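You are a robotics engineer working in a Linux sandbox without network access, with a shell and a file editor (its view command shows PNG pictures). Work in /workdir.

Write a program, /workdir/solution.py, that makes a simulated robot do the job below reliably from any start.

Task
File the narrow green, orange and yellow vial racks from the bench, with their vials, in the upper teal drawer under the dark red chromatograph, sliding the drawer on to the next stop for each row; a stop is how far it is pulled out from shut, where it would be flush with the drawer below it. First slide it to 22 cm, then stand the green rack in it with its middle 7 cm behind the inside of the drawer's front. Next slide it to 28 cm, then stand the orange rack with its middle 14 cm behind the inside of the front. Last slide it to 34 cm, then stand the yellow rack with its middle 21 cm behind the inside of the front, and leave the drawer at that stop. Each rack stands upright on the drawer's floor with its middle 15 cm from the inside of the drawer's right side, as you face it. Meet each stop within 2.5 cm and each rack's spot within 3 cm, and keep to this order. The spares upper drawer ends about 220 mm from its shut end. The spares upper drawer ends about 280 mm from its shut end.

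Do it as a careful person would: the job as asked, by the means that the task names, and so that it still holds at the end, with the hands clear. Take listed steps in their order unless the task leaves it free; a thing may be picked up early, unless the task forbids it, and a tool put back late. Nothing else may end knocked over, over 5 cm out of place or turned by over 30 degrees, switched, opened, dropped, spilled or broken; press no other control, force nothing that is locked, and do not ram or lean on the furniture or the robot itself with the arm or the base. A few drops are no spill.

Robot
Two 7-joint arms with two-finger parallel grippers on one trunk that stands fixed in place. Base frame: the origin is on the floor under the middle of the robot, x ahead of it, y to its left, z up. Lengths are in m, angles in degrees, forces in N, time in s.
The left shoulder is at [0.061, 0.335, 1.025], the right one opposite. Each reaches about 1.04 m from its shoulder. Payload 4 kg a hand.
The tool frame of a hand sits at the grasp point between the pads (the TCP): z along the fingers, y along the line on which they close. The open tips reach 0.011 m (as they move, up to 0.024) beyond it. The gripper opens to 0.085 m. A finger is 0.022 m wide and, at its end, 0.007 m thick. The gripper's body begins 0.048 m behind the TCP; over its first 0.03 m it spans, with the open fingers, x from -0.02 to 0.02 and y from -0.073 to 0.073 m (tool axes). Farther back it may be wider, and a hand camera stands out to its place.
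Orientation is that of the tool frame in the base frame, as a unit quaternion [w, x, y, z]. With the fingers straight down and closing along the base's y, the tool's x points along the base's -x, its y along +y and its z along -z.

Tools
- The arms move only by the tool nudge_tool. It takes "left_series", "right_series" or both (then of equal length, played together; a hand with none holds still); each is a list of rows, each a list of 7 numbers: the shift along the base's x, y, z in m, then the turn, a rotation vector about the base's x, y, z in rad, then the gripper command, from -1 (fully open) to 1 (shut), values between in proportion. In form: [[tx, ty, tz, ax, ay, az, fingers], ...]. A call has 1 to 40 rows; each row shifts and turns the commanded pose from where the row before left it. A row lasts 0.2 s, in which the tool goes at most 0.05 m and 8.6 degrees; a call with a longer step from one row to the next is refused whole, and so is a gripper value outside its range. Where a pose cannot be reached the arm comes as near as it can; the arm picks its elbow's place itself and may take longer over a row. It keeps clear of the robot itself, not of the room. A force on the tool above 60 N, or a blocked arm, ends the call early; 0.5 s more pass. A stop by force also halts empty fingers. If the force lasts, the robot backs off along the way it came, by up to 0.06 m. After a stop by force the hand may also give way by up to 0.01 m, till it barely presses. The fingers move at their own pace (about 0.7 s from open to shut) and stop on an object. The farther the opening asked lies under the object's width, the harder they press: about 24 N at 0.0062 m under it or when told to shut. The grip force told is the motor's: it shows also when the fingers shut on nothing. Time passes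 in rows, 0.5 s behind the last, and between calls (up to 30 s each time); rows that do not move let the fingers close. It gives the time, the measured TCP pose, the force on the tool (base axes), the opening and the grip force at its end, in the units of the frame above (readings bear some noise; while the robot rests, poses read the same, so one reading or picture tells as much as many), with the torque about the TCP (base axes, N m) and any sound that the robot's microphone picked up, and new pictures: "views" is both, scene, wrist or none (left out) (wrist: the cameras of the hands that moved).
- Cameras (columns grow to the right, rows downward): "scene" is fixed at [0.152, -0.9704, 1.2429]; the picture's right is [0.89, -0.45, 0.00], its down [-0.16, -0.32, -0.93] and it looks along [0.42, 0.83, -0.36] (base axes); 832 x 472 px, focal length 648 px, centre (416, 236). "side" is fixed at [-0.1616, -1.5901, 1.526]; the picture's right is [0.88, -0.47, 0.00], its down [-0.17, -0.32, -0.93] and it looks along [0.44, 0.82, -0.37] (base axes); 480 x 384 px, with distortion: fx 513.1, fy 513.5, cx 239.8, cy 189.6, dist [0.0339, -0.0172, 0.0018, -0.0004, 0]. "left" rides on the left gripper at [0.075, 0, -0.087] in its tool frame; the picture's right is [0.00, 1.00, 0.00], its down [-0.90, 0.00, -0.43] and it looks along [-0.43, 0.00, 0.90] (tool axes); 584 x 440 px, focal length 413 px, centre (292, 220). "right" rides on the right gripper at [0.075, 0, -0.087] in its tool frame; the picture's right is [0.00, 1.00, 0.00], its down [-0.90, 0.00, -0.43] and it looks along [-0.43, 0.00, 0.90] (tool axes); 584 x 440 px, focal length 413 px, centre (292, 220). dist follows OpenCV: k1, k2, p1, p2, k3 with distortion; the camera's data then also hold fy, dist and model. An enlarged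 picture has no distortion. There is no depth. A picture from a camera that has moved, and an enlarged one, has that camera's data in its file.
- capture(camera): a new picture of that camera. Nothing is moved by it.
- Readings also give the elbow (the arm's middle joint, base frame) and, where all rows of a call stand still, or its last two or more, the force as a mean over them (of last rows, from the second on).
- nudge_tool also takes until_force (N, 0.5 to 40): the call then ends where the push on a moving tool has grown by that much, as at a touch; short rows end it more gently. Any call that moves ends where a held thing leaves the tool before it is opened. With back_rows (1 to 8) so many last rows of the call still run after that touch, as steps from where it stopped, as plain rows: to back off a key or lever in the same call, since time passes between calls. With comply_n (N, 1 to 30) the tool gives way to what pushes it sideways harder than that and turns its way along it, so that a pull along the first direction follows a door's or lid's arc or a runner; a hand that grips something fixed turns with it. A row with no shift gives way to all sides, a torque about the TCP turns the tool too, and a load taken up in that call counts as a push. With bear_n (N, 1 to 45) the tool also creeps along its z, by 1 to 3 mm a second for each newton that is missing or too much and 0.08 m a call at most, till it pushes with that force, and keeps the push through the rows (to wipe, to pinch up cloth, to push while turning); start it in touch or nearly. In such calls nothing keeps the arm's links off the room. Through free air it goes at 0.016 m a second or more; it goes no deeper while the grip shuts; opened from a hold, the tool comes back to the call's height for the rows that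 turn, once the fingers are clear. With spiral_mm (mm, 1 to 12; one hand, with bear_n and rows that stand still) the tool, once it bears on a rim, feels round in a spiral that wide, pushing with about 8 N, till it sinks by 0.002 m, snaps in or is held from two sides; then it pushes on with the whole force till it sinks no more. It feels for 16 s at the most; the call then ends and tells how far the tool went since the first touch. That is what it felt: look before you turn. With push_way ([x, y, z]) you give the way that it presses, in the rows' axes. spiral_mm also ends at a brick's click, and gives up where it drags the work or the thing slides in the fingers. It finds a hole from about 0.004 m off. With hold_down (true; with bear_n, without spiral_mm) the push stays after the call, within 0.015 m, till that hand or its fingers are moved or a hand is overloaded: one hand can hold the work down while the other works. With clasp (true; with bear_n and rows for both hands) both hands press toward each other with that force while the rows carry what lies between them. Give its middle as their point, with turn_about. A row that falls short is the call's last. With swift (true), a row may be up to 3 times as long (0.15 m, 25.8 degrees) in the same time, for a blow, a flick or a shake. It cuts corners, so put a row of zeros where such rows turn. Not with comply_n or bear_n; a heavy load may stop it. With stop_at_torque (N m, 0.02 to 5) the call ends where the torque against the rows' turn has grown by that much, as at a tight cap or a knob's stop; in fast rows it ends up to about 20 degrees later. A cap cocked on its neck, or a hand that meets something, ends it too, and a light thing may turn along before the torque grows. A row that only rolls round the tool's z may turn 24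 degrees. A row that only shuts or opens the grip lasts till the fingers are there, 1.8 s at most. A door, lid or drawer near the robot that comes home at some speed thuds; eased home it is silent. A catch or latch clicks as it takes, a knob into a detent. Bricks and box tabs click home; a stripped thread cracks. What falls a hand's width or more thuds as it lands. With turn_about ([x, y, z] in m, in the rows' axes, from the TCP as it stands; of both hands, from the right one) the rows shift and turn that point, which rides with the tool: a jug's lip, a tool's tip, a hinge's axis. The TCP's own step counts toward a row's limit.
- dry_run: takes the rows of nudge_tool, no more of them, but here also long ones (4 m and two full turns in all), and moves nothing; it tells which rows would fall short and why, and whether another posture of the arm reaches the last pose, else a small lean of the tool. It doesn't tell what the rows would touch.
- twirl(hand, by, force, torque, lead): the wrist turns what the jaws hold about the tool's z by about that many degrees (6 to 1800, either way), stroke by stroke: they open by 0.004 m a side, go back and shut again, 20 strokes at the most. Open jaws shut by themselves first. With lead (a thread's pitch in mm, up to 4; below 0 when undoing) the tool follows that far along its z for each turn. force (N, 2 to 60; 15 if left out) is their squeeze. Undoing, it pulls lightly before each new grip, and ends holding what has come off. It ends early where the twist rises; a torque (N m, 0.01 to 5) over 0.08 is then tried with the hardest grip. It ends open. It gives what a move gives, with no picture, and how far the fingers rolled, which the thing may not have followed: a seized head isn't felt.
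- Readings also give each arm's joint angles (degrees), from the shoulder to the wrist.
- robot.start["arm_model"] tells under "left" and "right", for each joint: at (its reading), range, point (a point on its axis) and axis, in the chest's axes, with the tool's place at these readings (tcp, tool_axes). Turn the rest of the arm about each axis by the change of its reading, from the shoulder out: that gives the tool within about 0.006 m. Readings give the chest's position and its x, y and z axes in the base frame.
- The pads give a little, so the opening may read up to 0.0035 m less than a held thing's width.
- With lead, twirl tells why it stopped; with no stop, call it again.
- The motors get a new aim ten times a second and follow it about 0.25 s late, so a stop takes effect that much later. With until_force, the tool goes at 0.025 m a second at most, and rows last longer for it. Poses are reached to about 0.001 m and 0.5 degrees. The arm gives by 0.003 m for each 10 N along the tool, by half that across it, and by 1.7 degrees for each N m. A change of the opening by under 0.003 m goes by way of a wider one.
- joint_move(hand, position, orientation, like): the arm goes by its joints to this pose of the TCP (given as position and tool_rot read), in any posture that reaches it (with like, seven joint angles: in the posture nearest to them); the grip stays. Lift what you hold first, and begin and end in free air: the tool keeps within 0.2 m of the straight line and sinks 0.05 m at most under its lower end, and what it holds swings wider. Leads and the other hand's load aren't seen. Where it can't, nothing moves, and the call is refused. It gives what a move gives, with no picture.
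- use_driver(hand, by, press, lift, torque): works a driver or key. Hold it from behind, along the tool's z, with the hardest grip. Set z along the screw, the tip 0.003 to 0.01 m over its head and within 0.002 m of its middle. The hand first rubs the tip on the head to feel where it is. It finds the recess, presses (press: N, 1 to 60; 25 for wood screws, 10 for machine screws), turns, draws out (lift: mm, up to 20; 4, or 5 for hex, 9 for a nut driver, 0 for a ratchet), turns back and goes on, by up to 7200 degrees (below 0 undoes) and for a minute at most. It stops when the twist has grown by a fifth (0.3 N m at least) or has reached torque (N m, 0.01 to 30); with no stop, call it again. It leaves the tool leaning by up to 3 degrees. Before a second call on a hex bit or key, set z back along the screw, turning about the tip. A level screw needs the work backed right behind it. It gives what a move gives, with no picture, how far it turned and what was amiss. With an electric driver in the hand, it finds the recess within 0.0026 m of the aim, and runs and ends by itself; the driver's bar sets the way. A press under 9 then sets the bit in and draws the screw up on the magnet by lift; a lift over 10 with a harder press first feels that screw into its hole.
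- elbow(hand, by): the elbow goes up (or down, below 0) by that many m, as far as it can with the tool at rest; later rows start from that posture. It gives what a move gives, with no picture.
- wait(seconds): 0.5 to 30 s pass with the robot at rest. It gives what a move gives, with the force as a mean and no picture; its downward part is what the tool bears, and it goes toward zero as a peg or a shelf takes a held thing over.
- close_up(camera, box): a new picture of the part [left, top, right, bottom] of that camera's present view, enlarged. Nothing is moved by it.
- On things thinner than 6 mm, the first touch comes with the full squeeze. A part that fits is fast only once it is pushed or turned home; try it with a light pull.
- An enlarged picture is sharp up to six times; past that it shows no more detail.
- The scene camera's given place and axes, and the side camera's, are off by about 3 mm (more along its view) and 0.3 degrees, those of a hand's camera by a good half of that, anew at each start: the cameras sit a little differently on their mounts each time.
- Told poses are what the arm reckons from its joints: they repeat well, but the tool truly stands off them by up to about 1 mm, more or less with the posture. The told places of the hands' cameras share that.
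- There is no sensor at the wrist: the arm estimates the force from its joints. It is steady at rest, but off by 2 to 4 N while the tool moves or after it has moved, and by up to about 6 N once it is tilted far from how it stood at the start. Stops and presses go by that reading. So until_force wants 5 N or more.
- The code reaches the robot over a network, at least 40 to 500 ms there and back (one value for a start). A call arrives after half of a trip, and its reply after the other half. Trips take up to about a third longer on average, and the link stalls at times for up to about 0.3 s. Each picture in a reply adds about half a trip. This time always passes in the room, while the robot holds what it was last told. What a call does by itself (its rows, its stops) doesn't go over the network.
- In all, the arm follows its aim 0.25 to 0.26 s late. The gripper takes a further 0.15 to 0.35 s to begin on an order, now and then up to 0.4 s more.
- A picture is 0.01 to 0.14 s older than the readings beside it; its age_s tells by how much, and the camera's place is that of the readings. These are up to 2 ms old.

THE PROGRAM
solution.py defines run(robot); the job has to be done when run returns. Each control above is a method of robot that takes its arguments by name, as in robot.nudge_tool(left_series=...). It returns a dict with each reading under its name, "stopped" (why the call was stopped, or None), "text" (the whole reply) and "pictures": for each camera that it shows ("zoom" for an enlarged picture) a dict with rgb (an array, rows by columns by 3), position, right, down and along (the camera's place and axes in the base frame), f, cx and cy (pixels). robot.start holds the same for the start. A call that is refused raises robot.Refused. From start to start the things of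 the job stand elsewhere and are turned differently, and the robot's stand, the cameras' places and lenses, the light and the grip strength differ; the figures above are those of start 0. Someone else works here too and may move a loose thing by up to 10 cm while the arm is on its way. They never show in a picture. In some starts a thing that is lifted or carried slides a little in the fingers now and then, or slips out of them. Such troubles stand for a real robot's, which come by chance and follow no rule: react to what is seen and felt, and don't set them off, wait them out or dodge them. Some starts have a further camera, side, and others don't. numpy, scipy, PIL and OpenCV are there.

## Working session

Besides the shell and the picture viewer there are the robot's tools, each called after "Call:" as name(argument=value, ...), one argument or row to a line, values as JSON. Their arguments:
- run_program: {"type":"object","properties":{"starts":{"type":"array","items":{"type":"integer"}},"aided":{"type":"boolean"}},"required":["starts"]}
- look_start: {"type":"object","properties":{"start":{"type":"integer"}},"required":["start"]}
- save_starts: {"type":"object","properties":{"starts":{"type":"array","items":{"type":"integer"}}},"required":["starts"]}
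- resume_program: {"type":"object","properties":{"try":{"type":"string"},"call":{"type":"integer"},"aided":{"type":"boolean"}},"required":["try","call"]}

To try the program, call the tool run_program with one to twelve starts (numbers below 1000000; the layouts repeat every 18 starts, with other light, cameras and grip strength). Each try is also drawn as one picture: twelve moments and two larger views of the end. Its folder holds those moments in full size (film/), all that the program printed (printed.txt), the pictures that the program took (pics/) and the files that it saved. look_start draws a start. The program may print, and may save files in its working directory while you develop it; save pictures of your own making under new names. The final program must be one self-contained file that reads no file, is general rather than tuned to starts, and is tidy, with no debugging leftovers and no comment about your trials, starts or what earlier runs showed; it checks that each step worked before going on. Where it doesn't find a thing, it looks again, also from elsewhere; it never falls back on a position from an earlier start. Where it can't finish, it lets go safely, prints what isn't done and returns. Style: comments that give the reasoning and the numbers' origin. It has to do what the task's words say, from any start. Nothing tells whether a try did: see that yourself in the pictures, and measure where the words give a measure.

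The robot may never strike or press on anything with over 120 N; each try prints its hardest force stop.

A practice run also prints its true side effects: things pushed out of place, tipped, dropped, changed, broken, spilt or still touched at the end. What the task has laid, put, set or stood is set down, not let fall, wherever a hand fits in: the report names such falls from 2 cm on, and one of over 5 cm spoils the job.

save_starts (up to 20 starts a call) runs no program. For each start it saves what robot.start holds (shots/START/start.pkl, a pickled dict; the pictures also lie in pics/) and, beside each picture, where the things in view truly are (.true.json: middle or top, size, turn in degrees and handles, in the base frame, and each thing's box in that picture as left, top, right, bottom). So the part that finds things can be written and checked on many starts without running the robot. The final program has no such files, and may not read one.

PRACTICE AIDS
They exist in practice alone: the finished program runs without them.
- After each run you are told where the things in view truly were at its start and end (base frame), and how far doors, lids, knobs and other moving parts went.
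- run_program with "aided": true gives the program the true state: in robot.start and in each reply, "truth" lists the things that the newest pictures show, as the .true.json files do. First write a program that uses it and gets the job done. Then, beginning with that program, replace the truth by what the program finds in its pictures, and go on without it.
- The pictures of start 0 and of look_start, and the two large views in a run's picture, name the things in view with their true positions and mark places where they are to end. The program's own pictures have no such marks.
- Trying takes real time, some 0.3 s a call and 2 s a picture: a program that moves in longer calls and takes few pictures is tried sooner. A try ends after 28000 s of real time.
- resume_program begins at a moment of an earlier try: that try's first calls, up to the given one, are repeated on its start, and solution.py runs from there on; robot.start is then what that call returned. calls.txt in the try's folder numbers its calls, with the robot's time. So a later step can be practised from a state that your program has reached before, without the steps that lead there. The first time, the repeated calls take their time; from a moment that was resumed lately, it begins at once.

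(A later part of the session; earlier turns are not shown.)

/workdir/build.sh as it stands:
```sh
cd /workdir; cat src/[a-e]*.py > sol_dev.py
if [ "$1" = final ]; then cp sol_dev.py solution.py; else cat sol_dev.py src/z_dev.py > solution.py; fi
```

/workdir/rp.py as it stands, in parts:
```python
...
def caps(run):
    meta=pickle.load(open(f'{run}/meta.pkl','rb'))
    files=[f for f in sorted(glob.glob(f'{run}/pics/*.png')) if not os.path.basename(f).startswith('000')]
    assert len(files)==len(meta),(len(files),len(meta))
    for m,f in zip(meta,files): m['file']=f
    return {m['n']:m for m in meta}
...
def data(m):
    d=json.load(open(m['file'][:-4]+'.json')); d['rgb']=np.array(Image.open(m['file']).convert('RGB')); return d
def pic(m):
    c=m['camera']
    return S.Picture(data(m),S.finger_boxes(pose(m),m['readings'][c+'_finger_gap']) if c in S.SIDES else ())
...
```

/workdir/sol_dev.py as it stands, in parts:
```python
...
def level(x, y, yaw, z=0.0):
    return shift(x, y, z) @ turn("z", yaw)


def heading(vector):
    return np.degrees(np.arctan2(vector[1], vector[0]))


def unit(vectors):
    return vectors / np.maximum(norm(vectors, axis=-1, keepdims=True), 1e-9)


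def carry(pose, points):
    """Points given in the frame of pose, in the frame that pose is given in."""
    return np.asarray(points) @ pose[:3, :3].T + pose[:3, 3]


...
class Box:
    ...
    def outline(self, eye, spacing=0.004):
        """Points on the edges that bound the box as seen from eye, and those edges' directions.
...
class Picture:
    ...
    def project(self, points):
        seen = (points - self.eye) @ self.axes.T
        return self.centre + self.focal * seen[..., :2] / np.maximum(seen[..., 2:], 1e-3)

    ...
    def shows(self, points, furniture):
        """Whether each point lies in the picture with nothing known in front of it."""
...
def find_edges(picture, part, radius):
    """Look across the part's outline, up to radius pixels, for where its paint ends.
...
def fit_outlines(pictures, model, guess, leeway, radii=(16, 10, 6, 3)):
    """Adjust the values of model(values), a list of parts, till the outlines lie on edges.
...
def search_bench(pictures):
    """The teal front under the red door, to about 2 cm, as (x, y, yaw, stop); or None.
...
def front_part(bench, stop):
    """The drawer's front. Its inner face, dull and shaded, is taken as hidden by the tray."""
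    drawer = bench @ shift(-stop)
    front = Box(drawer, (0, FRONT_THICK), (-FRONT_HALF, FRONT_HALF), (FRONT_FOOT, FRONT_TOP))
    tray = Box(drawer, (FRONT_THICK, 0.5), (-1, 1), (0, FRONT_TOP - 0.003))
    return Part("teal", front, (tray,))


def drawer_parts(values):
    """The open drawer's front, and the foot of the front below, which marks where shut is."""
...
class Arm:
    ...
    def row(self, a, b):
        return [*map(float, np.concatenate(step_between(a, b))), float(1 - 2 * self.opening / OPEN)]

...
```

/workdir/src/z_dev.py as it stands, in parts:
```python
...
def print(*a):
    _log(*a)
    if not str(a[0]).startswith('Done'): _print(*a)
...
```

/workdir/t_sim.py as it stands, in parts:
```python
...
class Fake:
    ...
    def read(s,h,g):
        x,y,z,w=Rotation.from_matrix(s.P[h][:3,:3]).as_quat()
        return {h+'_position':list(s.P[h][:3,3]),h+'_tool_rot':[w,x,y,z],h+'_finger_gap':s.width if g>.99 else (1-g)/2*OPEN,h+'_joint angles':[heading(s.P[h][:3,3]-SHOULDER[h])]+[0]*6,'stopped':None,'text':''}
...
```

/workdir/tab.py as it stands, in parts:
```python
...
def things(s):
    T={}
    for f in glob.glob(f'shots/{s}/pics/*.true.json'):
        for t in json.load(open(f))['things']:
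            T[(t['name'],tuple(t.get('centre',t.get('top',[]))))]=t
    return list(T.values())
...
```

```bash
cd /workdir && cat src/d_job.py; cat src/z_dev.py
```

```text
# ------------------------------------------------------------------------------ moving

# The longest shift and turn of a row (0.2 s).
BRISK, STEADY, SLOW, CREEP = (0.04, 8), (0.02, 5), (0.008, 2), (0.001, 1)


class Arm:
    """One arm: its readings, its camera, and moves in straight lines."""

    def __init__(self, robot, readings, side):
        self.robot, self.readings, self.side = robot, readings, side
        self.aim = self.pose
        self.opening = OPEN  # as last asked for

    @property
    def pose(self):
        w, x, y, z = self.readings[f"{self.side}_tool_rot"]
        pose = shift(*self.readings[f"{self.side}_position"])
        pose[:3, :3] = Rotation.from_quat([x, y, z, w]).as_matrix()
        return pose

    @property
    def gap(self):
        return self.readings[f"{self.side}_finger_gap"]

    def grips(self, width):
        """Whether the shut fingers hold something this wide; the pads give by up to 3.5 mm."""
        return self.opening == SHUT and -0.005 < self.gap - width < 0.006

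    def row(self, a, b):
        return [*map(float, np.concatenate(step_between(a, b))), float(1 - 2 * self.opening / OPEN)]

    def play(self, poses, **options):
        """Go through the poses, a row each. Tells why that ended early, or None."""
        for first in range(0, len(poses), 40):
            part = [self.aim, *poses[first:first + 40]]
            rows = [self.row(a, b) for a, b in zip(part, part[1:])]
            reply = self.robot.nudge_tool(**{f"{self.side}_series": rows}, **options)
            self.readings.update(reply)
            distance, angle = apart(self.pose, part[-1])
            if reply["stopped"] or distance > 0.008 or angle > 4:
                self.aim = self.pose
                return reply["stopped"] or "it fell short"
            self.aim = part[-1]
        return None

    def try_line(self, goal, pace, **options):
        """Go straight to goal, starting and ending softly. Tells why it ended early, or None."""
        count = int(np.ceil(max(np.divide(apart(self.aim, goal), pace)))) + 1
        steps = np.minimum(np.arange(1, count + 1), np.arange(count, 0, -1)).clip(max=2)
        return self.play(between(self.aim, goal, np.cumsum(steps) / steps.sum()), **options)

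    def line(self, goal, pace, **options):
        trouble = self.try_line(goal, pace, **options)
        if trouble:
            raise Setback(f"the {self.side} hand did not get through: {trouble}")

    def fingers(self, opening):
        if opening != self.opening:
            self.opening = opening
            self.play([self.aim] * 2)

    def reaches(self, poses):
        """Whether the robot's own control finds that it can go through these poses."""
        rows = [self.row(a, b) for a, b in zip([self.aim, *poses], poses)]
        return "fall short" not in self.robot.dry_run(**{f"{self.side}_series": rows})["text"]

    def picture(self):
        reply = self.robot.capture(camera=self.side)
        return Picture(reply["pictures"][self.side], finger_boxes(self.pose, self.gap))

    def draw_back(self, height):
        """Go toward the own shoulder and up, which leads away from whatever the robot faces."""
        out = (self.aim[:3, 3] - SHOULDER[self.side]) * [1, 1, 0]
        place = SHOULDER[self.side] * [1, 1, 0] + min(norm(out), 0.36) * unit(out) + height * UP
        self.try_line(shift(*(place - self.aim[:3, 3])) @ self.aim, BRISK)

    def unwind(self, most=180):
        """Roll the last joint toward the middle of its range, by so many degrees at most."""
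        model = self.robot.start["arm_model"][self.side]
        sense = np.sign(np.dot(model["axis"][6], model["tool_axes"][2]))
        angle = np.clip(-sense * self.readings[f"{self.side}_joint angles"][6], -most, most)
        if abs(angle) > 5:
            self.try_line(self.aim @ turn("z", angle), BRISK)

    def square_up(self):
        """Bring the shoulder in line with the hand; over many moves it creeps round to its end."""
        sense = self.robot.start["arm_model"][self.side]["axis"][0][2]
        bearing = sense * heading(self.aim[:3, 3] - SHOULDER[self.side])
        if abs(self.readings[f"{self.side}_joint angles"][0] - bearing) > 40:
            with suppress(self.robot.Refused):
                self.readings.update(self.robot.joint_move(
                    hand=self.side, position=self.readings[f"{self.side}_position"],
                    orientation=self.readings[f"{self.side}_tool_rot"],
                    like=[float(bearing), 10, 0, 85, 0, 85, 0]))
                self.aim = self.pose


# ----------------------------------------------------------------------------- the job

class Job:
    def __init__(self, robot):
        self.robot = robot
        readings = dict(robot.start)
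        self.arms = {side: Arm(robot, readings, side) for side in SIDES}
        self.arm = self.arms["right"]  # the one at work; the other rests
        self.room = None
        self.taken_at = None  # the tool's pose where it took the rack in hand
        self.set_down = set()  # the racks that a hand, not a slip, has put in the drawer
        self.margin = 0.006  # from fingers to walls: thrice the usual error of the bench's fit

    # -- getting about

    def reach(self, side, goal, gap, then=()):
        """Bring an empty hand to goal, if it can get there and on through the poses of then."""
        arm = self.arms[side]
        way = self.room.route(side, arm.aim, goal, gap)
        if way is None:
            return False
        if arm is not self.arm:
            self.rest()
            self.arm = arm
        if not arm.reaches([*way, *then]):
            return False
        arm.opening = gap
        for pose in way:
            arm.line(pose, BRISK)
        return True

    def rest(self):
        if not any(self.reach(side, pose, OPEN) for side, pose in self.room.rests(self.arm.side)):
            raise Setback(f"no free way for the {self.arm.side} hand to its rest")
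        self.arm.square_up()

    def look(self, points, eye):
        """A hand camera's picture of these points from near eye (bench frame), or None."""
        for side, pose in islice(self.room.viewpoints(points, eye, self.arm.side), 12):
            if self.reach(side, pose, OPEN):
                return self.arm.picture()
        return None

    # -- the drawer

    def find_bench(self):
        """Find the furniture roughly from afar, then exactly from near."""
        pictures = []
        for height, roll in ((1.2, 0), (1.3, 0), (1.3, 35)):
            for arm in self.arms.values():
                arm.draw_back(height)
                arm.unwind(roll)
            pictures += [arm.picture() for arm in self.arms.values()]
            scene = Picture(self.robot.capture(camera="scene")["pictures"]["scene"])
            values = search_bench([scene, *pictures])
            if values is not None:
                break
        else:
            raise Setback("no teal drawer under a dark red chromatograph was seen")
        leeway = (0.02, 0.03, 2, 0.02)
        values = fit_outlines(pictures, drawer_parts, values, leeway).values
        self.room = Room(values)
        for side in ("left", "right"):
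            self.arm = self.arms[side]
            self.arm.unwind()
            self.rest()

        # The lower front from before it, then each end of the upper one from above.
        front, stop = [], values[3]
        for y in (-0.2, 0.2):
            front.append(([(0, y, LOWER_FRONT_FOOT), (0, y, LOWER_FRONT_FOOT + 0.02),
                           (-stop, y, FRONT_TOP)], (-0.3 - stop, y, 1.02)))
            end = np.sign(y) * FRONT_HALF
            front.append(([(-stop, end, FRONT_TOP), (-stop, y, FRONT_TOP)], (-stop, end, 1.12)))
        for count, view in enumerate(front, 1):
            pictures += filter(None, [self.look(*view)])
            if count >= 2:
                fit = fit_outlines(pictures, drawer_parts, values, leeway, (24, 16, 10, 6, 3, 3))
                if fit.share > 0.4 and (fit.spread < (0.001, 0.0005, 0.1, 0.001)).all():
                    self.room = Room(fit.values)
                    print(f"The drawer stands {100 * self.room.stop:.1f} cm out.")
                    return
        raise Setback("the drawer's place could not be measured")

    def measure_stop(self, picture):
        """Read from a picture of the front how far the drawer stands out; False if it can't."""
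        fit = fit_outlines([picture], lambda values: [front_part(self.room.bench, values[0])],
                           [self.room.stop], [0.03], (40, 16, 8, 4))
        good = fit.share > 0.3 and fit.spread[0] < 0.001
        if good:
            self.room.move_drawer(fit.values[0])
        return good

    def check_stop(self):
        for y, before in product((-0.2, 0.15), (0.03, 0.12)):
            x = -self.room.stop
            picture = self.look([(x, y - 0.05, FRONT_TOP), (x, y + 0.05, FRONT_TOP)],
                                (x - before, y, 1.15))
            if picture and self.measure_stop(picture):
                return
        raise Setback("the drawer's front was not seen")

    def slide_drawer(self, stop):
        """True if the drawer is seen to stand at stop, else one go at sliding it there."""
        if abs(self.room.stop - stop) < STOP_TOLERANCE:
            self.check_stop()
            if abs(self.room.stop - stop) < STOP_TOLERANCE / 2:
                return True
        believed, self.taken_at = self.room.stop, None
        gap = FRONT_THICK + min(believed / 4, 0.04)  # less while the bench's edge is near
        for side, pinch in islice(self.room.drawer_holds(stop, gap), 12):
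            there = self.room.shifted(pinch, believed - stop)
            if self.reach(side, shift(z=0.06) @ pinch, gap, [pinch, there, shift(z=0.06) @ there]):
                break
        else:
            raise Setback("no hand gets at the drawer's front")
        arm = self.arm
        if not self.measure_stop(arm.picture()):
            self.check_stop()
            raise Setback("the drawer's front was not under the fingers")
        pinch = self.room.shifted(pinch, believed - self.room.stop)
        arm.line(shift(z=0.06) @ pinch, STEADY)
        arm.line(pinch, SLOW, until_force=12)
        arm.fingers(SHUT)
        if not arm.grips(FRONT_THICK):
            raise Setback("the fingers missed the drawer's front")
        try:
            # It runs with some 3 N; far more means that something is caught.
            arm.line(there, SLOW, until_force=25)
        finally:
            pulled = self.room.on_bench(pinch)[0] - self.room.on_bench(arm.pose)[0]
            self.room.move_drawer(self.room.stop + pulled)
        arm.fingers(gap)
        arm.line(shift(z=0.06) @ there, STEADY)
        return False

    # -- the racks

    def note_racks(self, picture, stand):
        """Enter the racks that the picture shows upright on this surface; returns their colours."""
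        seen = []
        for colour in RACK_SIZE:
            fits = (fit_rack(picture, colour, guess, self.room.obstacles(colour))
                    for guess in rack_guesses(picture, colour, stand))
            pose = next((pose for pose in fits if pose is not None), None)
            if pose is not None:
                self.room.racks[colour] = pose
                seen.append(colour)
        return seen

    def find_rack(self, colour):
        """Look for a rack on the bench and in the drawer, first where it was last."""
        top, floor = self.room.surfaces
        inside = (INSIDE_FRONT + 0.04 - self.room.stop, -0.06)
        # Each view: the surface, the x and y of a patch of it, and the camera's x and z.
        bench = [(top, (0.01, 0.25), (-0.5, -0.1), 0.0, 1.25),
                 (top, (0.01, 0.3), (-0.7, -0.35), -0.05, 1.28),
                 (top, (0.0, 0.3), (-0.3, -0.09), -0.1, 1.28)]
        drawer = [(floor, inside, (-0.28, -0.1), np.mean(inside), 1.1),
                  (floor, (-0.1, 0.0), (-0.33, 0.05), -0.18, 1.15),
                  (floor, (inside[0] - 0.03, inside[0] + 0.06), (-0.33, -0.05), inside[0], 1.1)]
        last = self.room.racks.get(colour)
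        views = drawer + bench if last is not None and in_drawer(last) else bench + drawer
        for stand, xs, ys, x, z in views:
            picture = self.look(list(product(xs, ys, [stand.high[2] + 0.005])), (x, np.mean(ys), z))
            if picture and colour in self.note_racks(picture, stand):
                return
        raise Setback(f"the {colour} rack was not seen standing anywhere")

    def miss(self, colour, depth):
        """How far a rack stands from its spot."""
        return apart(self.room.racks[colour], self.room.spot(depth))[0]

    def hover_over(self, colour, depth):
        """Choose how to move a rack and bring the open hand before it."""
        rack, spot = self.room.racks[colour], self.room.free_spot(colour, depth)
        plans = (self.room.carrying_moves, self.room.sliding_moves)
        demands = ((1, FIRM), (0.5, FIRM), (0.5, FAIR), (0.1, FAIR))
        for (share, worst), moves in product(demands, plans):
            for move in islice(moves(colour, spot, share * self.margin, worst), 12):
                grasp, place = rack @ move.grip.pose, move.target @ move.grip.held
                onward = [] if move.slide else self.carrying_way(colour, move, grasp)
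                if onward is not None and self.reach(move.side, move.back @ grasp, move.grip.gap,
                                                     [grasp, *onward, place]):
                    return move
        self.room.grips = all_grips()
        raise Setback(f"no hand gets at the {colour} rack")

    def carrying_way(self, colour, move, grasp):
        """The way for a rack taken at grasp to low over its spot, or None."""
        room, held = self.room, move.grip.held
        lifted, low = shift(z=LIFT) @ grasp, shift(z=OVER_VIALS) @ move.target @ held
        over = shift(z=max(lifted[2, 3] - low[2, 3], 0)) @ low
        # Where it can, it stays over the bench till the drawer, not the floor, lies before it.
        x, y, _ = room.on_bench(grasp @ inv(held))
        aside = 0.08 - INSIDE_HALF - y
        detours = [[room.shifted(lifted, dx, aside)] for dx in (0, 0.04 - x) if aside > 0.03]
        for detour in (*detours, []):
            ends = [lifted, *detour, over]
            legs = [room.route(move.side, a, b, RACK_WIDTH, colour, held)
                    for a, b in zip(ends, ends[1:])]
            if all(legs):
                return [lifted, *sum(legs, []), low]
        return None

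    def give_up(self, grip):
        """Strike off a grip that failed, so that the next go differs."""
        self.room.grips = [other for other in self.room.grips if other is not grip]

    def aim_at(self, colour, depth):
        """Hover before a rack till a last look from there bears out the chosen move."""
        for _ in range(4):
            move = self.hover_over(colour, depth)
            expected = self.room.racks[colour]
            # From this low, vials may hide a whole side of the outline.
            rack = fit_rack(self.arm.picture(), colour, expected, (), (30, 16, 8, 4), 0.5)
            if rack is None:
                self.give_up(move.grip)
                raise Setback(f"the {colour} rack does not show where it was seen before")
            self.room.racks[colour] = rack
            back = self.room.way_out(move.side, rack @ move.grip.pose, move.grip.gap, colour, rack,
                                     margin=0.001, ease=1.05)
            if back is not None and np.less(apart(expected, rack), (0.012, 8)).all():
                return move
        raise Setback(f"no grip fits the {colour} rack")

    def take(self, colour, move):
        """Go in to a rack by feel and shut the fingers on it."""
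        arm, grasp = self.arm, self.room.racks[colour] @ move.grip.pose
        arm.line(move.back @ grasp, STEADY)
        if arm.try_line(grasp, SLOW, until_force=7):
            if apart(arm.pose, grasp)[0] > 0.006:
                arm.line(move.back @ grasp, STEADY)
                self.give_up(move.grip)
                self.margin += 0.003
                raise Setback(f"the hand met something on its way in to the {colour} rack")
            # Nearly there will do; but the tips need 3 mm of room, as they advance in shutting.
            arm.line(arm.aim @ shift(z=-0.003), SLOW)
        self.taken_at = arm.aim
        arm.fingers(SHUT)
        if not arm.grips(RACK_WIDTH):
            arm.fingers(move.grip.gap)
            arm.line(move.back @ grasp, STEADY)
            self.give_up(move.grip)
            self.margin /= 2
            raise Setback(f"the fingers did not close on the {colour} rack's sides")

    def slide_rack(self, colour, move):
        place = move.target @ move.grip.held
        self.arm.line(shift(z=0.001) @ place, SLOW, until_force=12)
        self.room.racks[colour] = move.target
        self.arm.fingers(move.grip.loose)
        self.arm.line(self.room.way_out(move.side, place, move.grip.loose, colour, move.target)
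                      @ place, STEADY)

    def check_hold(self, colour):
        if not self.arm.grips(RACK_WIDTH):
            raise Setback(f"the {colour} rack slipped out of the fingers")

    def measure_hold(self, colour, held):
        """The tool's pose in the frame of the held rack, which may have sunk or turned."""
        rack = self.arm.pose @ inv(held)

        def slip(values):
            return shift(0, *values[1:3]) @ turn("y", values[3]) @ turn("z", values[4])

        # The slide along the rack is fitted but not trusted, as vials half hide its end.
        # A few mm of it don't matter, and the look after setting down would show more.
        def model(values):
            return [Part(colour, rack_body(rack @ slip(values) @ shift(values[0]), colour))]

        fit = fit_outlines([self.arm.picture()], model, np.zeros(5), (0.02, 0.002, 0.003, 3, 5),
                           (70, 40, 20, 10, 5))
        return inv(slip(fit.values)) @ held if fit.share > 0.5 else held

    def carry_rack(self, colour, move):
        """Carry the held rack to its spot, set it down by feel, and let go."""
        arm = self.arm
        way = self.carrying_way(colour, move, arm.aim)
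        if way is None:
            raise Setback(f"no free way to carry the {colour} rack")
        for pose in way:
            arm.line(pose, STEADY)
            self.check_hold(colour)
        self.room.racks[colour] = move.target
        held = self.measure_hold(colour, move.grip.held)
        arm.line(shift(z=OVER_VIALS) @ move.target @ held, STEADY)
        arm.line(shift(z=0.012) @ move.target @ held, STEADY, until_force=10)  # beside the others
        self.check_hold(colour)
        if not arm.try_line(shift(z=-0.015) @ move.target @ held, CREEP, until_force=6):
            raise Setback(f"no floor was felt under the {colour} rack")
        self.set_down.add(colour)
        arm.fingers(move.grip.loose)
        self.rise()

    def file_rack(self, colour, depth):
        """Look for a rack; True if it has been stood at its spot, else one go at doing so."""
        self.find_rack(colour)
        # The tolerance is cut by the error of a look from 40 cm.
        if colour in self.set_down and self.miss(colour, depth) < SPOT_TOLERANCE - 0.008:
            return True
        self.set_down.discard(colour)
        move = self.aim_at(colour, depth)
        self.take(colour, move)
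        if move.slide:
            self.slide_rack(colour, move)
        else:
            self.carry_rack(colour, move)
        return False

    def review(self):
        """See that the later steps have left the earlier work as it was, and mend it if not."""
        for colour, _, depth in ROWS[:-1]:
            self.persist(self.file_rack, colour, depth)
        self.persist(self.slide_drawer, ROWS[-1][1])

    # -- when something goes wrong

    def rise(self):
        """Lift the hand straight up till its tips are above the vials on the bench."""
        lowest = carry(self.arm.aim, hand_balls(round(1000 * self.arm.gap))[0])[:, 2].min()
        if lowest < BENCH_TOP + HOVER:
            self.arm.try_line(shift(z=BENCH_TOP + HOVER - lowest) @ self.arm.aim, STEADY)

    def let_go(self):
        """Set down what the fingers hold, open them and lift the hand."""
        arm = self.arm
        if arm.opening == SHUT:
            arm.play([arm.aim] * 2)  # fingers that have lost their hold come to rest
        if arm.opening == SHUT and arm.gap > 0.003:
            if self.taken_at is not None:
                if arm.grips(RACK_WIDTH):
                    self.rise()
                    arm.try_line(shift(z=arm.aim[2, 3] - self.taken_at[2, 3]) @ self.taken_at, STEADY)
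                # A rack goes back where it was taken; a vial caught in a slip, down into its hole.
                drop = max(arm.aim[2, 3] - self.taken_at[2, 3] + 0.003, LIFT)
                arm.try_line(shift(z=-drop) @ arm.aim, CREEP, until_force=6)
            arm.fingers(min(arm.gap + 0.012, OPEN))
        self.rise()

    def persist(self, step, *arguments):
        """Repeat a step till it finds its work done."""
        for _ in range(10):
            try:
                if step(*arguments):
                    return
            except (Setback, self.robot.Refused) as setback:
                print(f"Setback: {setback}.")
                self.let_go()
                with suppress(Setback):  # the next go starts from an easy posture
                    self.rest()
        raise Setback("ten goes were not enough")


def run(robot):
    job = Job(robot)
    steps = [("find the drawer", job.find_bench)]
    for colour, stop, depth in ROWS:
        steps += [(f"slide the drawer to {100 * stop:.0f} cm", job.persist, job.slide_drawer, stop),
                  (f"file the {colour} rack", job.persist, job.file_rack, colour, depth)]
    steps += [("check it all once more", job.review), ("take the hands clear", job.rest)]
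    for index, (name, step, *arguments) in enumerate(steps):
        try:
            step(*arguments)
        except (Setback, robot.Refused) as setback:
            print(f"Stopped: {setback}. Not done: {'; '.join(left[0] for left in steps[index:])}.")
            return
        print(f"Done: {name}.")


# ---- development logging only
import pickle, time, traceback
np.set_printoptions(precision=4, suppress=True, linewidth=200)
_run = run
_LOG = []
def _log(*a): _LOG.append(' '.join(map(str, a)))
_print = print
def print(*a):
    _log(*a)
    if not str(a[0]).startswith('Done'): _print(*a)
_fit = fit_outlines
def fit_outlines(pictures, model, *a, **k):
    f = _fit(pictures, model, *a, **k)
    if len(f.values) != 5: _log('   fit', model(f.values)[0].colour, f.values, f.spread, round(f.share, 2), model(f.values)[0].box.pose[:3, 3])
    return f
_mh = Job.measure_hold
def _measure_hold(self, colour, held):
    h = _mh(self, colour, held); r = self.arm.pose @ inv(h)
    _log('   hold', r[:3, 3], round(heading(r[:3, 0]), 1), round(np.degrees(np.arccos(min(r[2, 2], 1))), 1), 'change', np.array(apart(inv(h), inv(held))))
    return h
Job.measure_hold = _measure_hold
class _Spy:
    def __init__(self, robot):
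        self._r = robot; self.start = robot.start; self.Refused = robot.Refused; self.n = 0; self.pics = []; self.last = dict(robot.start)
    def __getattr__(self, name):
        def call(**k):
            self.n += 1
            r = getattr(self._r, name)(**k)
            if name == 'nudge_tool':
                self.last = r
                h = 'left' if 'left_series' in k else 'right'
                _log(self.n, r['t'], h[0], len(k[h+'_series']), r[h+'_position'], [round(x) for x in r[h+'_joint angles']], r[h+'_finger_gap'], r[h+'_force'], (r['stopped'] or '')[:150], *[l for l in r['text'].split('\n') if 'sound' in l or 'heard' in l])
            elif name == 'joint_move':
                self.last = r; h = k['hand']
                _log(self.n, r['t'], 'JOINT', h[0], r[h+'_position'], [round(x) for x in r[h+'_joint angles']], r['stopped'])
            elif name == 'dry_run':
                if 'short' in r['text']: _log(self.n, 'DRY', r['text'][:250])
            elif name == 'capture':
                c = k['camera']
                self.pics.append(dict(n=self.n, camera=c, truth=r.get('truth'), readings={a: b for a, b in self.last.items() if a.startswith(c + '_')}))
                _log(self.n, 'PIC', c, [(t['centre'], t.get('yaw'), t.get('tilt')) if 'now' not in t else t['now'] for t in r.get('truth') or [] if t['name'] in ('vial rack', 'spares upper drawer') and 'centre' in t])
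            return r
        return call
def run(robot):
    spy = _Spy(robot); t = time.process_time()
    try:
        _run(spy)
    except Exception:
        print(traceback.format_exc())
    _print('cpu', round(time.process_time() - t))
    open('log.txt', 'w').write('\n'.join(_LOG) + '\n')
    pickle.dump(spy.pics, open('meta.pkl', 'wb'))
```

```bash
cd /workdir && sh build.sh && cat rp.py && cat t_bench.py && cat t_front.py && ls runs | tr '\n' ' ' && head -50 runs/013_start54/log.txt
```

```text
"""Load a run's captures: list of (n, camera, Picture data, truth, readings, file)."""
import pickle,glob,json,os,sys
import numpy as np
from PIL import Image
import sol_dev as S
from scipy.spatial.transform import Rotation
def caps(run):
    meta=pickle.load(open(f'{run}/meta.pkl','rb'))
    files=[f for f in sorted(glob.glob(f'{run}/pics/*.png')) if not os.path.basename(f).startswith('000')]
    assert len(files)==len(meta),(len(files),len(meta))
    for m,f in zip(meta,files): m['file']=f
    return {m['n']:m for m in meta}
def pose(m):
    c=m['camera']; w,x,y,z=m['readings'][c+'_tool_rot']; p=S.shift(*m['readings'][c+'_position']); p[:3,:3]=Rotation.from_quat([x,y,z,w]).as_matrix(); return p
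def data(m):
    d=json.load(open(m['file'][:-4]+'.json')); d['rgb']=np.array(Image.open(m['file']).convert('RGB')); return d
def pic(m):
    c=m['camera']
    return S.Picture(data(m),S.finger_boxes(pose(m),m['readings'][c+'_finger_gap']) if c in S.SIDES else ())
def racks(m):
    return [S.level(*t['centre'][:2],t['yaw'],t['centre'][2]-.01) for t in m['truth'] or [] if t['name']=='vial rack' and t['size'][0]>.1]
if __name__=='__main__':
    import cv2
    rows=[]
    for a in sys.argv[1:]:
        run,n,col=a.split(':'); m=caps('runs/'+run)[int(n)]; p=pic(m); rgb=data(m)['rgb'].copy()
        mask=np.uint8(np.dstack([p.paint(col)*200]*3))
        for r in racks(m):
            b=S.rack_body(r,'green'); l,_=b.outline(p.eye,.002); P=S.carry(b.pose,l); sh=p.shows(P,())
            for (u,v),s in zip(p.project(P),sh):
                if abs(u)<2000 and abs(v)<2000: cv2.circle(mask,(int(round(u)),int(round(v))),1,(255,0,0) if s else (0,0,255),-1)
        rows.append(np.hstack([rgb,mask]))
    Image.fromarray(np.vstack(rows)).save('pics/dbg.png')
import sys,re
from rp import *
from sol_dev import *
from tab import things
np.set_printoptions(precision=2,suppress=True,linewidth=200)
E=[]
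for run in sys.argv[1:]:
    s=int(run.split('start')[1]); dr=[t for t in things(s%18) if t['name']=='spares upper drawer' and 'handles' in t][0]
    u=-unit(np.array(dr['axis'])); h=np.array(dr['handles'][0])+.108*u; true=np.array([*h[:2],heading(u),.08])
    log=open(run+'/log.txt').read().split('The drawer stands')[0]; ns=[int(x) for x in re.findall(r'(\d+) PIC [lr]',log)]
    C=caps(run); P=[pic(C[n]) for n in ns]
    f=fit_outlines(P,drawer_parts,true+[.004,.003,.3,.005],(0.02, 0.03, 2, 0.02),(24, 16, 10, 6, 3, 3))
    e=(f.values-true)*[1000,1000,1,1000]; E.append(e); print(run,len(P),e,f.spread*[1000,1000,1,1000],round(f.share,2))
print(np.mean(E,0),np.std(E,0))
import re,sys
from tab import things
import numpy as np
for run in sys.argv[1:]:
    s=int(run.split('start')[1]); dr=[t for t in things(s%18) if t['name']=='spares upper drawer' and 'handles' in t][0]
    x0=dr['handles'][0][0]+.108; L=open(run+'/log.txt').read().split('\n'); out=[]
    for a,b in zip(L,L[1:]):
        m=re.match(r'   fit teal \[(\S+)\] \[\S+\] (\S+) \[ *(\S+)',b)
        if m and 'PIC' in a:
            t=float(re.search(r'\[([\d.]+)',a).group(1)); out.append(f"{a.split()[2][0]}{t:.2f}:{1000*(float(m.group(3))-(x0-t+.009)):+.1f}({m.group(2)})")
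    print(s,*out)
002_start16 003_start16 004_start0 005_start1 005_start2 005_start3 005_start4 005_start5 005_start6 006_start3 007_start3 008_start20 008_start26 008_start27 008_start29 008_start32 008_start33 008_start34 008_start35 009_start22 009_start25 009_start27 009_start28 009_start29 009_start30 009_start31 009_start34 010_start36 010_start37 010_start38 010_start39 010_start40 010_start41 010_start42 010_start43 010_start44 010_start45 010_start46 010_start47 011_start44 011_start48 011_start49 011_start50 011_start51 011_start52 011_start53 011_start56 011_start57 011_start62 012_start20 012_start37 012_start38 012_start48 013_start54 013_start55 1 2.7 r 10 [0.4004, -0.4536, 1.1998] [17, 8, 46, 71, -6, 103, -152] 0.0853 [0.4, -0.3, -0.9] 
2 5.5 l 10 [0.3469, 0.1171, 1.1995] [19, 8, -22, 70, 3, 102, 140] 0.0853 [0.3, 0.6, 1.9] 
3 PIC right [0.08, ([0.732, -0.215, 0.885], 0.0, 0), ([0.73, -0.34, 0.885], -90.0, 0), ([0.73, -0.48, 0.885], -90.0, 0)]
4 PIC left [0.08, ([0.732, -0.215, 0.885], 0.0, 0), ([0.73, -0.34, 0.885], -90.0, 0), ([0.73, -0.48, 0.885], -90.0, 0)]
5 PIC scene [0.08, ([0.732, -0.215, 0.885], 0.0, 0), ([0.73, -0.34, 0.885], -90.0, 0), ([0.73, -0.48, 0.885], -90.0, 0)]
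   fit teal [ 0.5707 -0.0603 -0.3858  0.0003] [0.0126 0.0002 0.0567 0.0125] 0.73 [ 0.5794 -0.0604  0.7605]
6 12.2 l 19 [0.347, 0.1171, 1.1996] [28, 7, -10, 71, 1, 102, 2] 0.0853 [0.5, 1.8, 2.5] 
8 15.2 l 8 [0.451, 0.3361, 1.0996] [5, 10, 8, 85, -2, 85, 3] 0.0853 [0.2, 0.2, 2.3] 
9 18.0 l 9 [0.3357, 0.6112, 1.1003] [-20, 12, 32, 85, -6, 85, 8] 0.0853 [1.1, 0.6, 1.5] 
10 23.0 r 21 [0.4008, -0.4536, 1.2] [2, 8, 28, 71, -4, 102, -3] 0.0853 [-1.0, -0.3, -1.6] 
12 25.4 r 6 [0.3364, -0.6113, 1.0997] [-16, 12, 38, 85, -8, 86, 9] 0.0853 [-0.1, 1.6, -0.9] 
14 28.0 r 5 [0.4145, -0.4996, 1.1002] [-1, 11, 32, 85, -6, 85, 7] 0.0853 [-0.4, 0.2, -0.9] 
15 30.9 r 10 [0.3765, -0.21, 0.9274] [32, 13, 14, 116, -4, 51, -61] 0.0853 [0.3, -0.7, -0.7] 
16 34.0 r 8 [0.377, -0.2102, 0.9286] [100, 14, 56, 138, 51, 31, -175] 0.0853 [-1.3, -0.5, -1.5] 
17 PIC right [0.08, ([0.732, -0.215, 0.885], 0.0, 0), ([0.73, -0.34, 0.885], -90.0, 0), ([0.73, -0.48, 0.885], -90.0, 0)]
19 37.9 r 6 [0.3761, -0.2104, 0.9283] [46, 8, 31, 124, -10, 41, -72] 0.0853 [1.0, 0.6, 0.4] 
20 40.2 r 8 [0.5456, -0.3697, 1.0359] [16, 23, 36, 84, -21, 73, -41] 0.0853 [-1.0, 0.5, -1.2] 
21 PIC right [0.08, ([0.732, -0.215, 0.885], 0.0, 0), ([0.73, -0.34, 0.885], -90.0, 0), ([0.73, -0.48, 0.885], -90.0, 0)]
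   fit teal [ 0.5874 -0.0594 -0.309   0.0169] [0.0007 0.0003 0.0422 0.0007] 0.45 [ 0.5794 -0.0593  0.7605]
The drawer stands 1.7 cm out.
Done: find the drawer.
Setback: no hand gets at the drawer's front.
23 44.2 r 10 [0.3365, -0.6115, 1.1006] [-13, 13, 43, 85, -9, 86, 10] 0.0853 [0.4, 1.1, -0.3] 
Setback: no hand gets at the drawer's front.
25 46.1 r 2 [0.3361, -0.6108, 1.1007] [-13, 12, 43, 85, -9, 86, 10] 0.0853 [-0.1, 0.4, 0.2] 
Setback: no hand gets at the drawer's front.
27 47.8 r 2 [0.3361, -0.6108, 1.1007] [-13, 12, 43, 85, -9, 86, 10] 0.0853 [0.0, 0.6, 0.2] 
Setback: no hand gets at the drawer's front.
29 49.6 r 2 [0.3361, -0.6109, 1.1007] [-13, 12, 43, 85, -9, 86, 10] 0.0853 [0.0, 0.2, 0.3] 
Setback: no hand gets at the drawer's front.
31 51.3 r 2 [0.3361, -0.6108, 1.1007] [-13, 12, 43, 85, -9, 86, 10] 0.0853 [0.1, 0.2, 0.3] 
Setback: no hand gets at the drawer's front.
33 52.9 r 2 [0.3361, -0.6108, 1.1007] [-13, 12, 43, 85, -9, 86, 10] 0.0853 [0.0, 0.2, 0.1] 
Setback: no hand gets at the drawer's front.
35 54.5 r 2 [0.3361, -0.6108, 1.1007] [-13, 12, 43, 85, -9, 86, 10] 0.0853 [-0.1, 0.1, 0.0] 
Setback: no hand gets at the drawer's front.
37 56.2 r 2 [0.3361, -0.6108, 1.1007] [-13, 12, 43, 85, -9, 86, 10] 0.0853 [0.1, 0.3, 0.1] 
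Setback: no hand gets at the drawer's front.
39 58.0 r 2 [0.3361, -0.6108, 1.1007] [-13, 12, 43, 85, -9, 86, 10] 0.0853 [-0.2, 0.3, 0.2] 
Setback: no hand gets at the drawer's front.
41 59.7 r 2 [0.3361, -0.6108, 1.1007] [-13, 12, 43, 85, -9, 86, 10] 0.0853 [-0.2, 0.3, 0.3] 
Stopped: ten goes were not enough. Not done: slide the drawer to 22 cm; file the green rack; slide the drawer to 28 cm; file the orange rack; slide the drawer to 34 cm; file the yellow rack; check it all once more; take the hands clear.
```

```bash
cd /workdir && cat > t_pipe.py <<'EOF'
import sys,re
from rp import *
from sol_dev import *
from tab import things
np.set_printoptions(precision=1,suppress=True,linewidth=200)
K=np.array([1000,1000,1,1000])
for run in sys.argv[1:]:
    try:
        s=int(run.split('start')[1]); dr=[t for t in things(s%18) if t['name']=='spares upper drawer' and 'handles' in t][0]
        u=-unit(np.array(dr['axis'])); h=np.array(dr['handles'][0])+.108*u; true=np.array([*h[:2],heading(u),.08])
        log=open(run+'/log.txt').read().split('The drawer stands')[0]; ns=[int(x) for x in re.findall(r'(\d+) PIC [lr]',log)]; sc=[int(x) for x in re.findall(r'(\d+) PIC scene',log)]
        C=caps(run); P=[pic(C[n]) for n in ns]
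    except Exception as e:
        print(run,'skip',e); continue
    first=[p for n,p in zip(ns,P) if n<sc[-1]]
    v=search_bench([pic(C[sc[-1]]),*first])
    f1=fit_outlines(first,lambda w:[front_part(level(*w),v[3])],v[:3],(0.02,0.03,2))
    v1=np.array([*f1.values,v[3]])
    out=[]
    for d in (0,-.04,-.02,.02,.04):
        g=v1+[*(d*np.array([np.cos(np.radians(v1[2])),np.sin(np.radians(v1[2]))])),0,d]
        f=fit_outlines(P,drawer_parts,g,(0.02, 0.03, 2, 0.02),(24, 16, 10, 6, 3, 3))
        out.append(f"{(f.values-true)[3]*1000:+.1f}({f.share:.2f},{f.spread[3]*1000:.1f})")
    print(run[5:],(v-true)*K,(v1-true)*K,*out,flush=True)
EOF
export OPENBLAS_NUM_THREADS=1; (time python3 t_pipe.py runs/008* runs/009* runs/013* > /tmp/p1.txt 2>&1) 2>&1 | grep real & (python3 t_pipe.py runs/010* runs/011* > /tmp/p2.txt 2>&1); wait; cat /tmp/p1.txt /tmp/p2.txt
```

```text
real	0m22.986s
008_start20 [ 8.5 -0.8  0.5 -2.5] [-2.5 -2.7 -0.1 -2.5] +1.0(0.55,0.3) +0.8(0.54,0.3) +0.8(0.54,0.3) +0.9(0.54,0.3) +0.9(0.55,0.3)
008_start26 [ -8.  -20.2   0.  -10. ] [-38.6  16.7   0.4 -10. ] +37.4(0.25,0.9) +37.5(0.26,0.7) +36.9(0.30,0.6) +37.1(0.29,0.7) +36.9(0.30,0.7)
008_start27 [11.5  4.8  0.  -2.5] [-4.6  0.4 -0.6 -2.5] +2.7(0.55,0.3) +2.6(0.55,0.3) +2.7(0.55,0.3) +2.6(0.55,0.3) +2.7(0.55,0.3)
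008_start29 [  4.  -12.8   1.  -10. ] [-11.2 -29.6  -0.2 -10. ] +5.1(0.53,0.4) +5.1(0.52,0.4) +5.2(0.53,0.4) +4.6(0.64,0.3) +4.6(0.63,0.3)
008_start32 [10.  10.3 -0.5  5. ] [ 6.2 -0.9  0.1  5. ] +0.1(0.58,0.5) +0.2(0.58,0.5) +0.2(0.58,0.5) +0.2(0.58,0.5) +0.2(0.59,0.5)
008_start33 [13.  15.  -1.5  5. ] [-13.8   3.1  -0.3   5. ] +19.8(0.31,0.5) +19.8(0.30,0.5) +19.9(0.31,0.5) +20.0(0.30,0.5) +19.8(0.30,0.5)
008_start34 [10.  18.   0.5  5. ] [ 6.3 -0.6  0.2  5. ] -0.9(0.73,0.3) -0.9(0.73,0.3) -0.9(0.73,0.3) -0.9(0.73,0.3) -0.9(0.73,0.3)
008_start35 [ 18.2 -13.2   1.5  20. ] [ 13.3 -15.1  -0.4  20. ] -0.6(0.70,0.3) -0.6(0.70,0.3) -0.6(0.70,0.3) -0.6(0.70,0.3) +42.0(0.56,1.5)
009_start22 [ -5.   -1.5   0.  -10. ] [ -6.6  -1.1   0.1 -10. ] +1.2(0.78,0.4) +1.2(0.77,0.4) +1.2(0.77,0.4) +1.2(0.77,0.4) +15.7(0.70,1.8)
009_start25 [  7.   11.6   0.5 -10. ] [-11.8   0.2   0.  -10. ] -0.7(0.76,0.3) -0.7(0.76,0.3) -0.7(0.76,0.3) -0.7(0.76,0.3) -0.7(0.76,0.3)
009_start27 [11.5  4.8  0.  -2.5] [-4.5  0.4 -0.6 -2.5] +2.5(0.55,0.3) +2.5(0.55,0.3) +2.5(0.55,0.3) +2.5(0.55,0.3) +2.5(0.55,0.3)
009_start28 [ 2.5 -8.4 -0.5 -2.5] [ 0.1  0.1 -0.1 -2.5] +1.4(0.67,0.4) +1.4(0.67,0.4) +1.4(0.67,0.4) +1.4(0.67,0.4) +1.4(0.67,0.4)
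009_start29 [  4.  -12.8   1.  -10. ] [-10.8 -29.4  -0.2 -10. ] +5.3(0.56,0.3) +5.2(0.52,0.4) +5.3(0.56,0.3) +4.6(0.67,0.4) +4.6(0.67,0.4)
009_start30 [ -0.5 -13.3   0.5  -2.5] [-2.7  0.3 -0.2 -2.5] -0.1(0.72,0.5) +1.1(0.71,0.5) -0.0(0.73,0.5) +1.1(0.70,0.5) -0.2(0.73,0.5)
009_start31 [17.5 -6.9  0.5 12.5] [16.6  0.6  0.1 12.5] +0.6(0.75,0.3) +0.6(0.75,0.3) +0.6(0.75,0.3) +0.6(0.75,0.3) +0.6(0.75,0.3)
009_start34 [10.  18.   0.5  5. ] [ 6.3 -0.6  0.2  5. ] -1.4(0.75,0.3) -1.4(0.75,0.3) -1.4(0.75,0.3) -1.4(0.75,0.3) -1.3(0.77,0.3)
013_start54 [ 5.5  6.1  1.  -2.5] [-2.2  0.2 -0.4 -2.5] +1.0(0.84,0.4) +0.9(0.84,0.4) +0.9(0.85,0.4) +1.0(0.84,0.4) -63.4(0.45,0.8)
013_start55 [ -2.    4.8   0.  -25. ] [-22.5   2.2  -1.2 -25. ] -4.1(0.40,0.6) -3.5(0.39,0.7) -4.1(0.39,0.7) -2.6(0.39,0.7) -3.7(0.40,0.7)
010_start36 [ -5.    4.1  -0.5 -10. ] [-10.8  -0.1  -0.1 -10. ] -1.1(0.79,0.4) -1.1(0.79,0.4) -1.1(0.79,0.4) -1.1(0.79,0.4) -1.0(0.79,0.4)
010_start37 [13.  16.5 -0.5  5. ] [ 4.9  0.8 -0.   5. ] +2.4(0.72,0.4) +2.4(0.72,0.4) +2.4(0.72,0.4) +2.4(0.72,0.4) +2.4(0.72,0.4)
010_start38 [ 10.    5.4   0.5 -10. ] [-13.2  -0.1  -0.7 -10. ] +4.6(0.56,0.5) +4.4(0.55,0.5) +4.4(0.57,0.5) +4.6(0.55,0.5) +4.6(0.55,0.5)
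010_start39 [13.   7.   1.5  5. ] [ 5.8 -2.5  0.1  5. ] +1.1(0.72,0.4) +0.8(0.70,0.3) +0.7(0.71,0.3) +1.1(0.72,0.4) +0.8(0.70,0.3)
010_start40 [  2.5 -14.7  -0.5  -2.5] [ 0.1  0.5 -0.4 -2.5] +1.0(0.68,0.4) +1.0(0.67,0.4) +1.1(0.67,0.4) +1.1(0.68,0.4) +36.2(0.63,13.4)
010_start41 [  2.5  11.    0.  -17.5] [-15.8  -0.   -0.  -17.5] +0.4(0.73,0.3) +0.3(0.73,0.3) +0.3(0.73,0.3) +0.3(0.73,0.3) +0.3(0.73,0.3)
010_start42 [-0.5 -6.4  1.  -2.5] [-2.3 -2.1  0.1 -2.5] +1.4(0.64,0.4) +1.4(0.64,0.4) +1.6(0.62,0.4) +1.5(0.63,0.4) +1.2(0.64,0.4)
010_start43 [ 7.  -2.2 -0.5  5. ] [ 5.6 -0.5 -0.3  5. ] +1.1(0.84,0.4) +1.1(0.84,0.4) +1.0(0.84,0.4) +1.1(0.84,0.4) +26.8(0.82,21.8)
010_start44 [-12.   17.3   0.  -10. ] [-26.2  15.2  -0.3 -10. ] +1.9(0.49,0.4) +1.8(0.49,0.4) +1.8(0.49,0.4) +1.7(0.45,0.4) +1.5(0.46,0.3)
010_start45 [ 5.5  5.4  0.5 -2.5] [-2.6 -0.5  0.4 -2.5] -3.0(0.64,0.4) -3.0(0.64,0.4) -3.0(0.64,0.4) -3.0(0.64,0.4) -3.0(0.64,0.4)
010_start46 [18.9 20.2  2.   5. ] [ 8.3 -0.2  0.   5. ] +0.6(0.63,0.4) +0.5(0.64,0.4) +0.6(0.63,0.4) +0.5(0.64,0.4) +0.6(0.62,0.4)
010_start47 [ 16.  -19.5   0.5   5. ] [ 10.2 -28.9  -0.    5. ] -0.2(0.45,0.5) -0.6(0.44,0.5) -0.5(0.45,0.5) -0.5(0.42,0.4) -0.6(0.45,0.5)
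011_start44 [-12.   17.3   0.  -10. ] [-26.2  14.6  -0.2 -10. ] +2.4(0.48,0.4) +2.6(0.49,0.4) +2.1(0.49,0.4) +2.4(0.48,0.4) +1.5(0.45,0.3)
011_start48 [11.5  4.8  0.  -2.5] [-1.9 -1.  -0.1 -2.5] +2.0(0.65,0.4) +1.9(0.65,0.4) +1.9(0.65,0.4) +2.2(0.64,0.3) +2.2(0.64,0.3)
011_start49 [  7.   17.9   0.5 -10. ] [ -9.9  -2.8  -0.  -10. ] -0.4(0.73,0.3) -0.4(0.73,0.3) -0.4(0.73,0.3) -0.4(0.73,0.3) -0.4(0.73,0.3)
011_start50 [  5.5 -20.9  -0.5  -2.5] [ 0.3  1.4 -0.1 -2.5] -1.9(0.65,0.5) -1.9(0.64,0.5) -1.9(0.65,0.5) -1.5(0.66,0.5) -41.4(0.38,4.1)
011_start51 [ 31.  -20.2   0.   35. ] [28.1 -6.3 -2.7 35. ] +0.8(0.57,0.3) +0.9(0.60,0.3) +0.9(0.60,0.3) +20.8(0.43,1.9) +70.9(0.45,14.5)
011_start52 [11.5  4.1 -0.5 -2.5] [-2.1 -1.8 -0.  -2.5] +1.7(0.72,0.3) +1.7(0.72,0.3) +1.7(0.72,0.3) +1.7(0.72,0.3) +1.7(0.73,0.3)
011_start53 [ -2.7 -22.7   0.5   5. ] [ 6.8 -2.9 -0.3  5. ] +1.3(0.73,0.3) +1.3(0.74,0.3) +1.3(0.73,0.3) +1.4(0.66,0.3) +1.3(0.66,0.3)
011_start56 [10.  11.7  0.5  5. ] [ 5.9 -3.7  0.5  5. ] -0.8(0.53,0.3) -0.7(0.53,0.3) -0.8(0.53,0.3) -0.9(0.53,0.3) -0.3(0.50,0.3)
011_start57 [ 2.5 -9.1 -1.  -2.5] [-1.9  2.  -0.1 -2.5] +3.0(0.66,0.4) +3.0(0.66,0.4) +2.9(0.67,0.4) +2.9(0.67,0.4) +2.9(0.66,0.4)
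011_start62 [  7.5 -11.3   2.   -2.5] [-22.2 -23.7   0.2  -2.5] +1.8(0.43,0.4) +1.6(0.43,0.4) +1.8(0.43,0.4) +1.0(0.50,0.3) +25.7(0.30,0.8)
```

```bash
cd /workdir && cat > v_bench.py <<'EOF'
import sys,re,cv2
from rp import *
from sol_dev import *
from tab import things
rows=[]
for run in sys.argv[1:]:
    s=int(run.split('start')[1]); dr=[t for t in things(s%18) if t['name']=='spares upper drawer' and 'handles' in t][0]
    u=-unit(np.array(dr['axis'])); h=np.array(dr['handles'][0])+.108*u; true=np.array([*h[:2],heading(u),.08])
    log=open(run+'/log.txt').read().split('The drawer stands')[0]; ns=[int(x) for x in re.findall(r'(\d+) PIC [lr]',log)]
    C=caps(run); row=[]
    for n in ns[:4]:
        p=pic(C[n]); rgb=data(C[n])['rgb'].copy()
        for part in drawer_parts(true):
            l,_=part.box.outline(p.eye); P=carry(part.box.pose,l); sh=p.shows(P,part.blockers)
            for (a,b) in p.project(P[sh]): cv2.circle(rgb,(int(round(a)),int(round(b))),2,(255,0,0),-1)
            l,e,_,c=find_edges(p,part,24)
            for (a,b) in e: cv2.circle(rgb,(int(round(a)),int(round(b))),2,(255,255,0),-1)
        row.append(cv2.resize(rgb,(486,366),interpolation=cv2.INTER_AREA))
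    while len(row)<4: row.append(np.zeros_like(row[0]))
    rows.append(np.hstack(row))
Image.fromarray(np.vstack(rows)).save('pics/dbg.png')
EOF
export OPENBLAS_NUM_THREADS=1; python3 v_bench.py runs/011_start62 runs/010_start47 runs/009_start29 runs/013_start55
```

```text
(no output)
```

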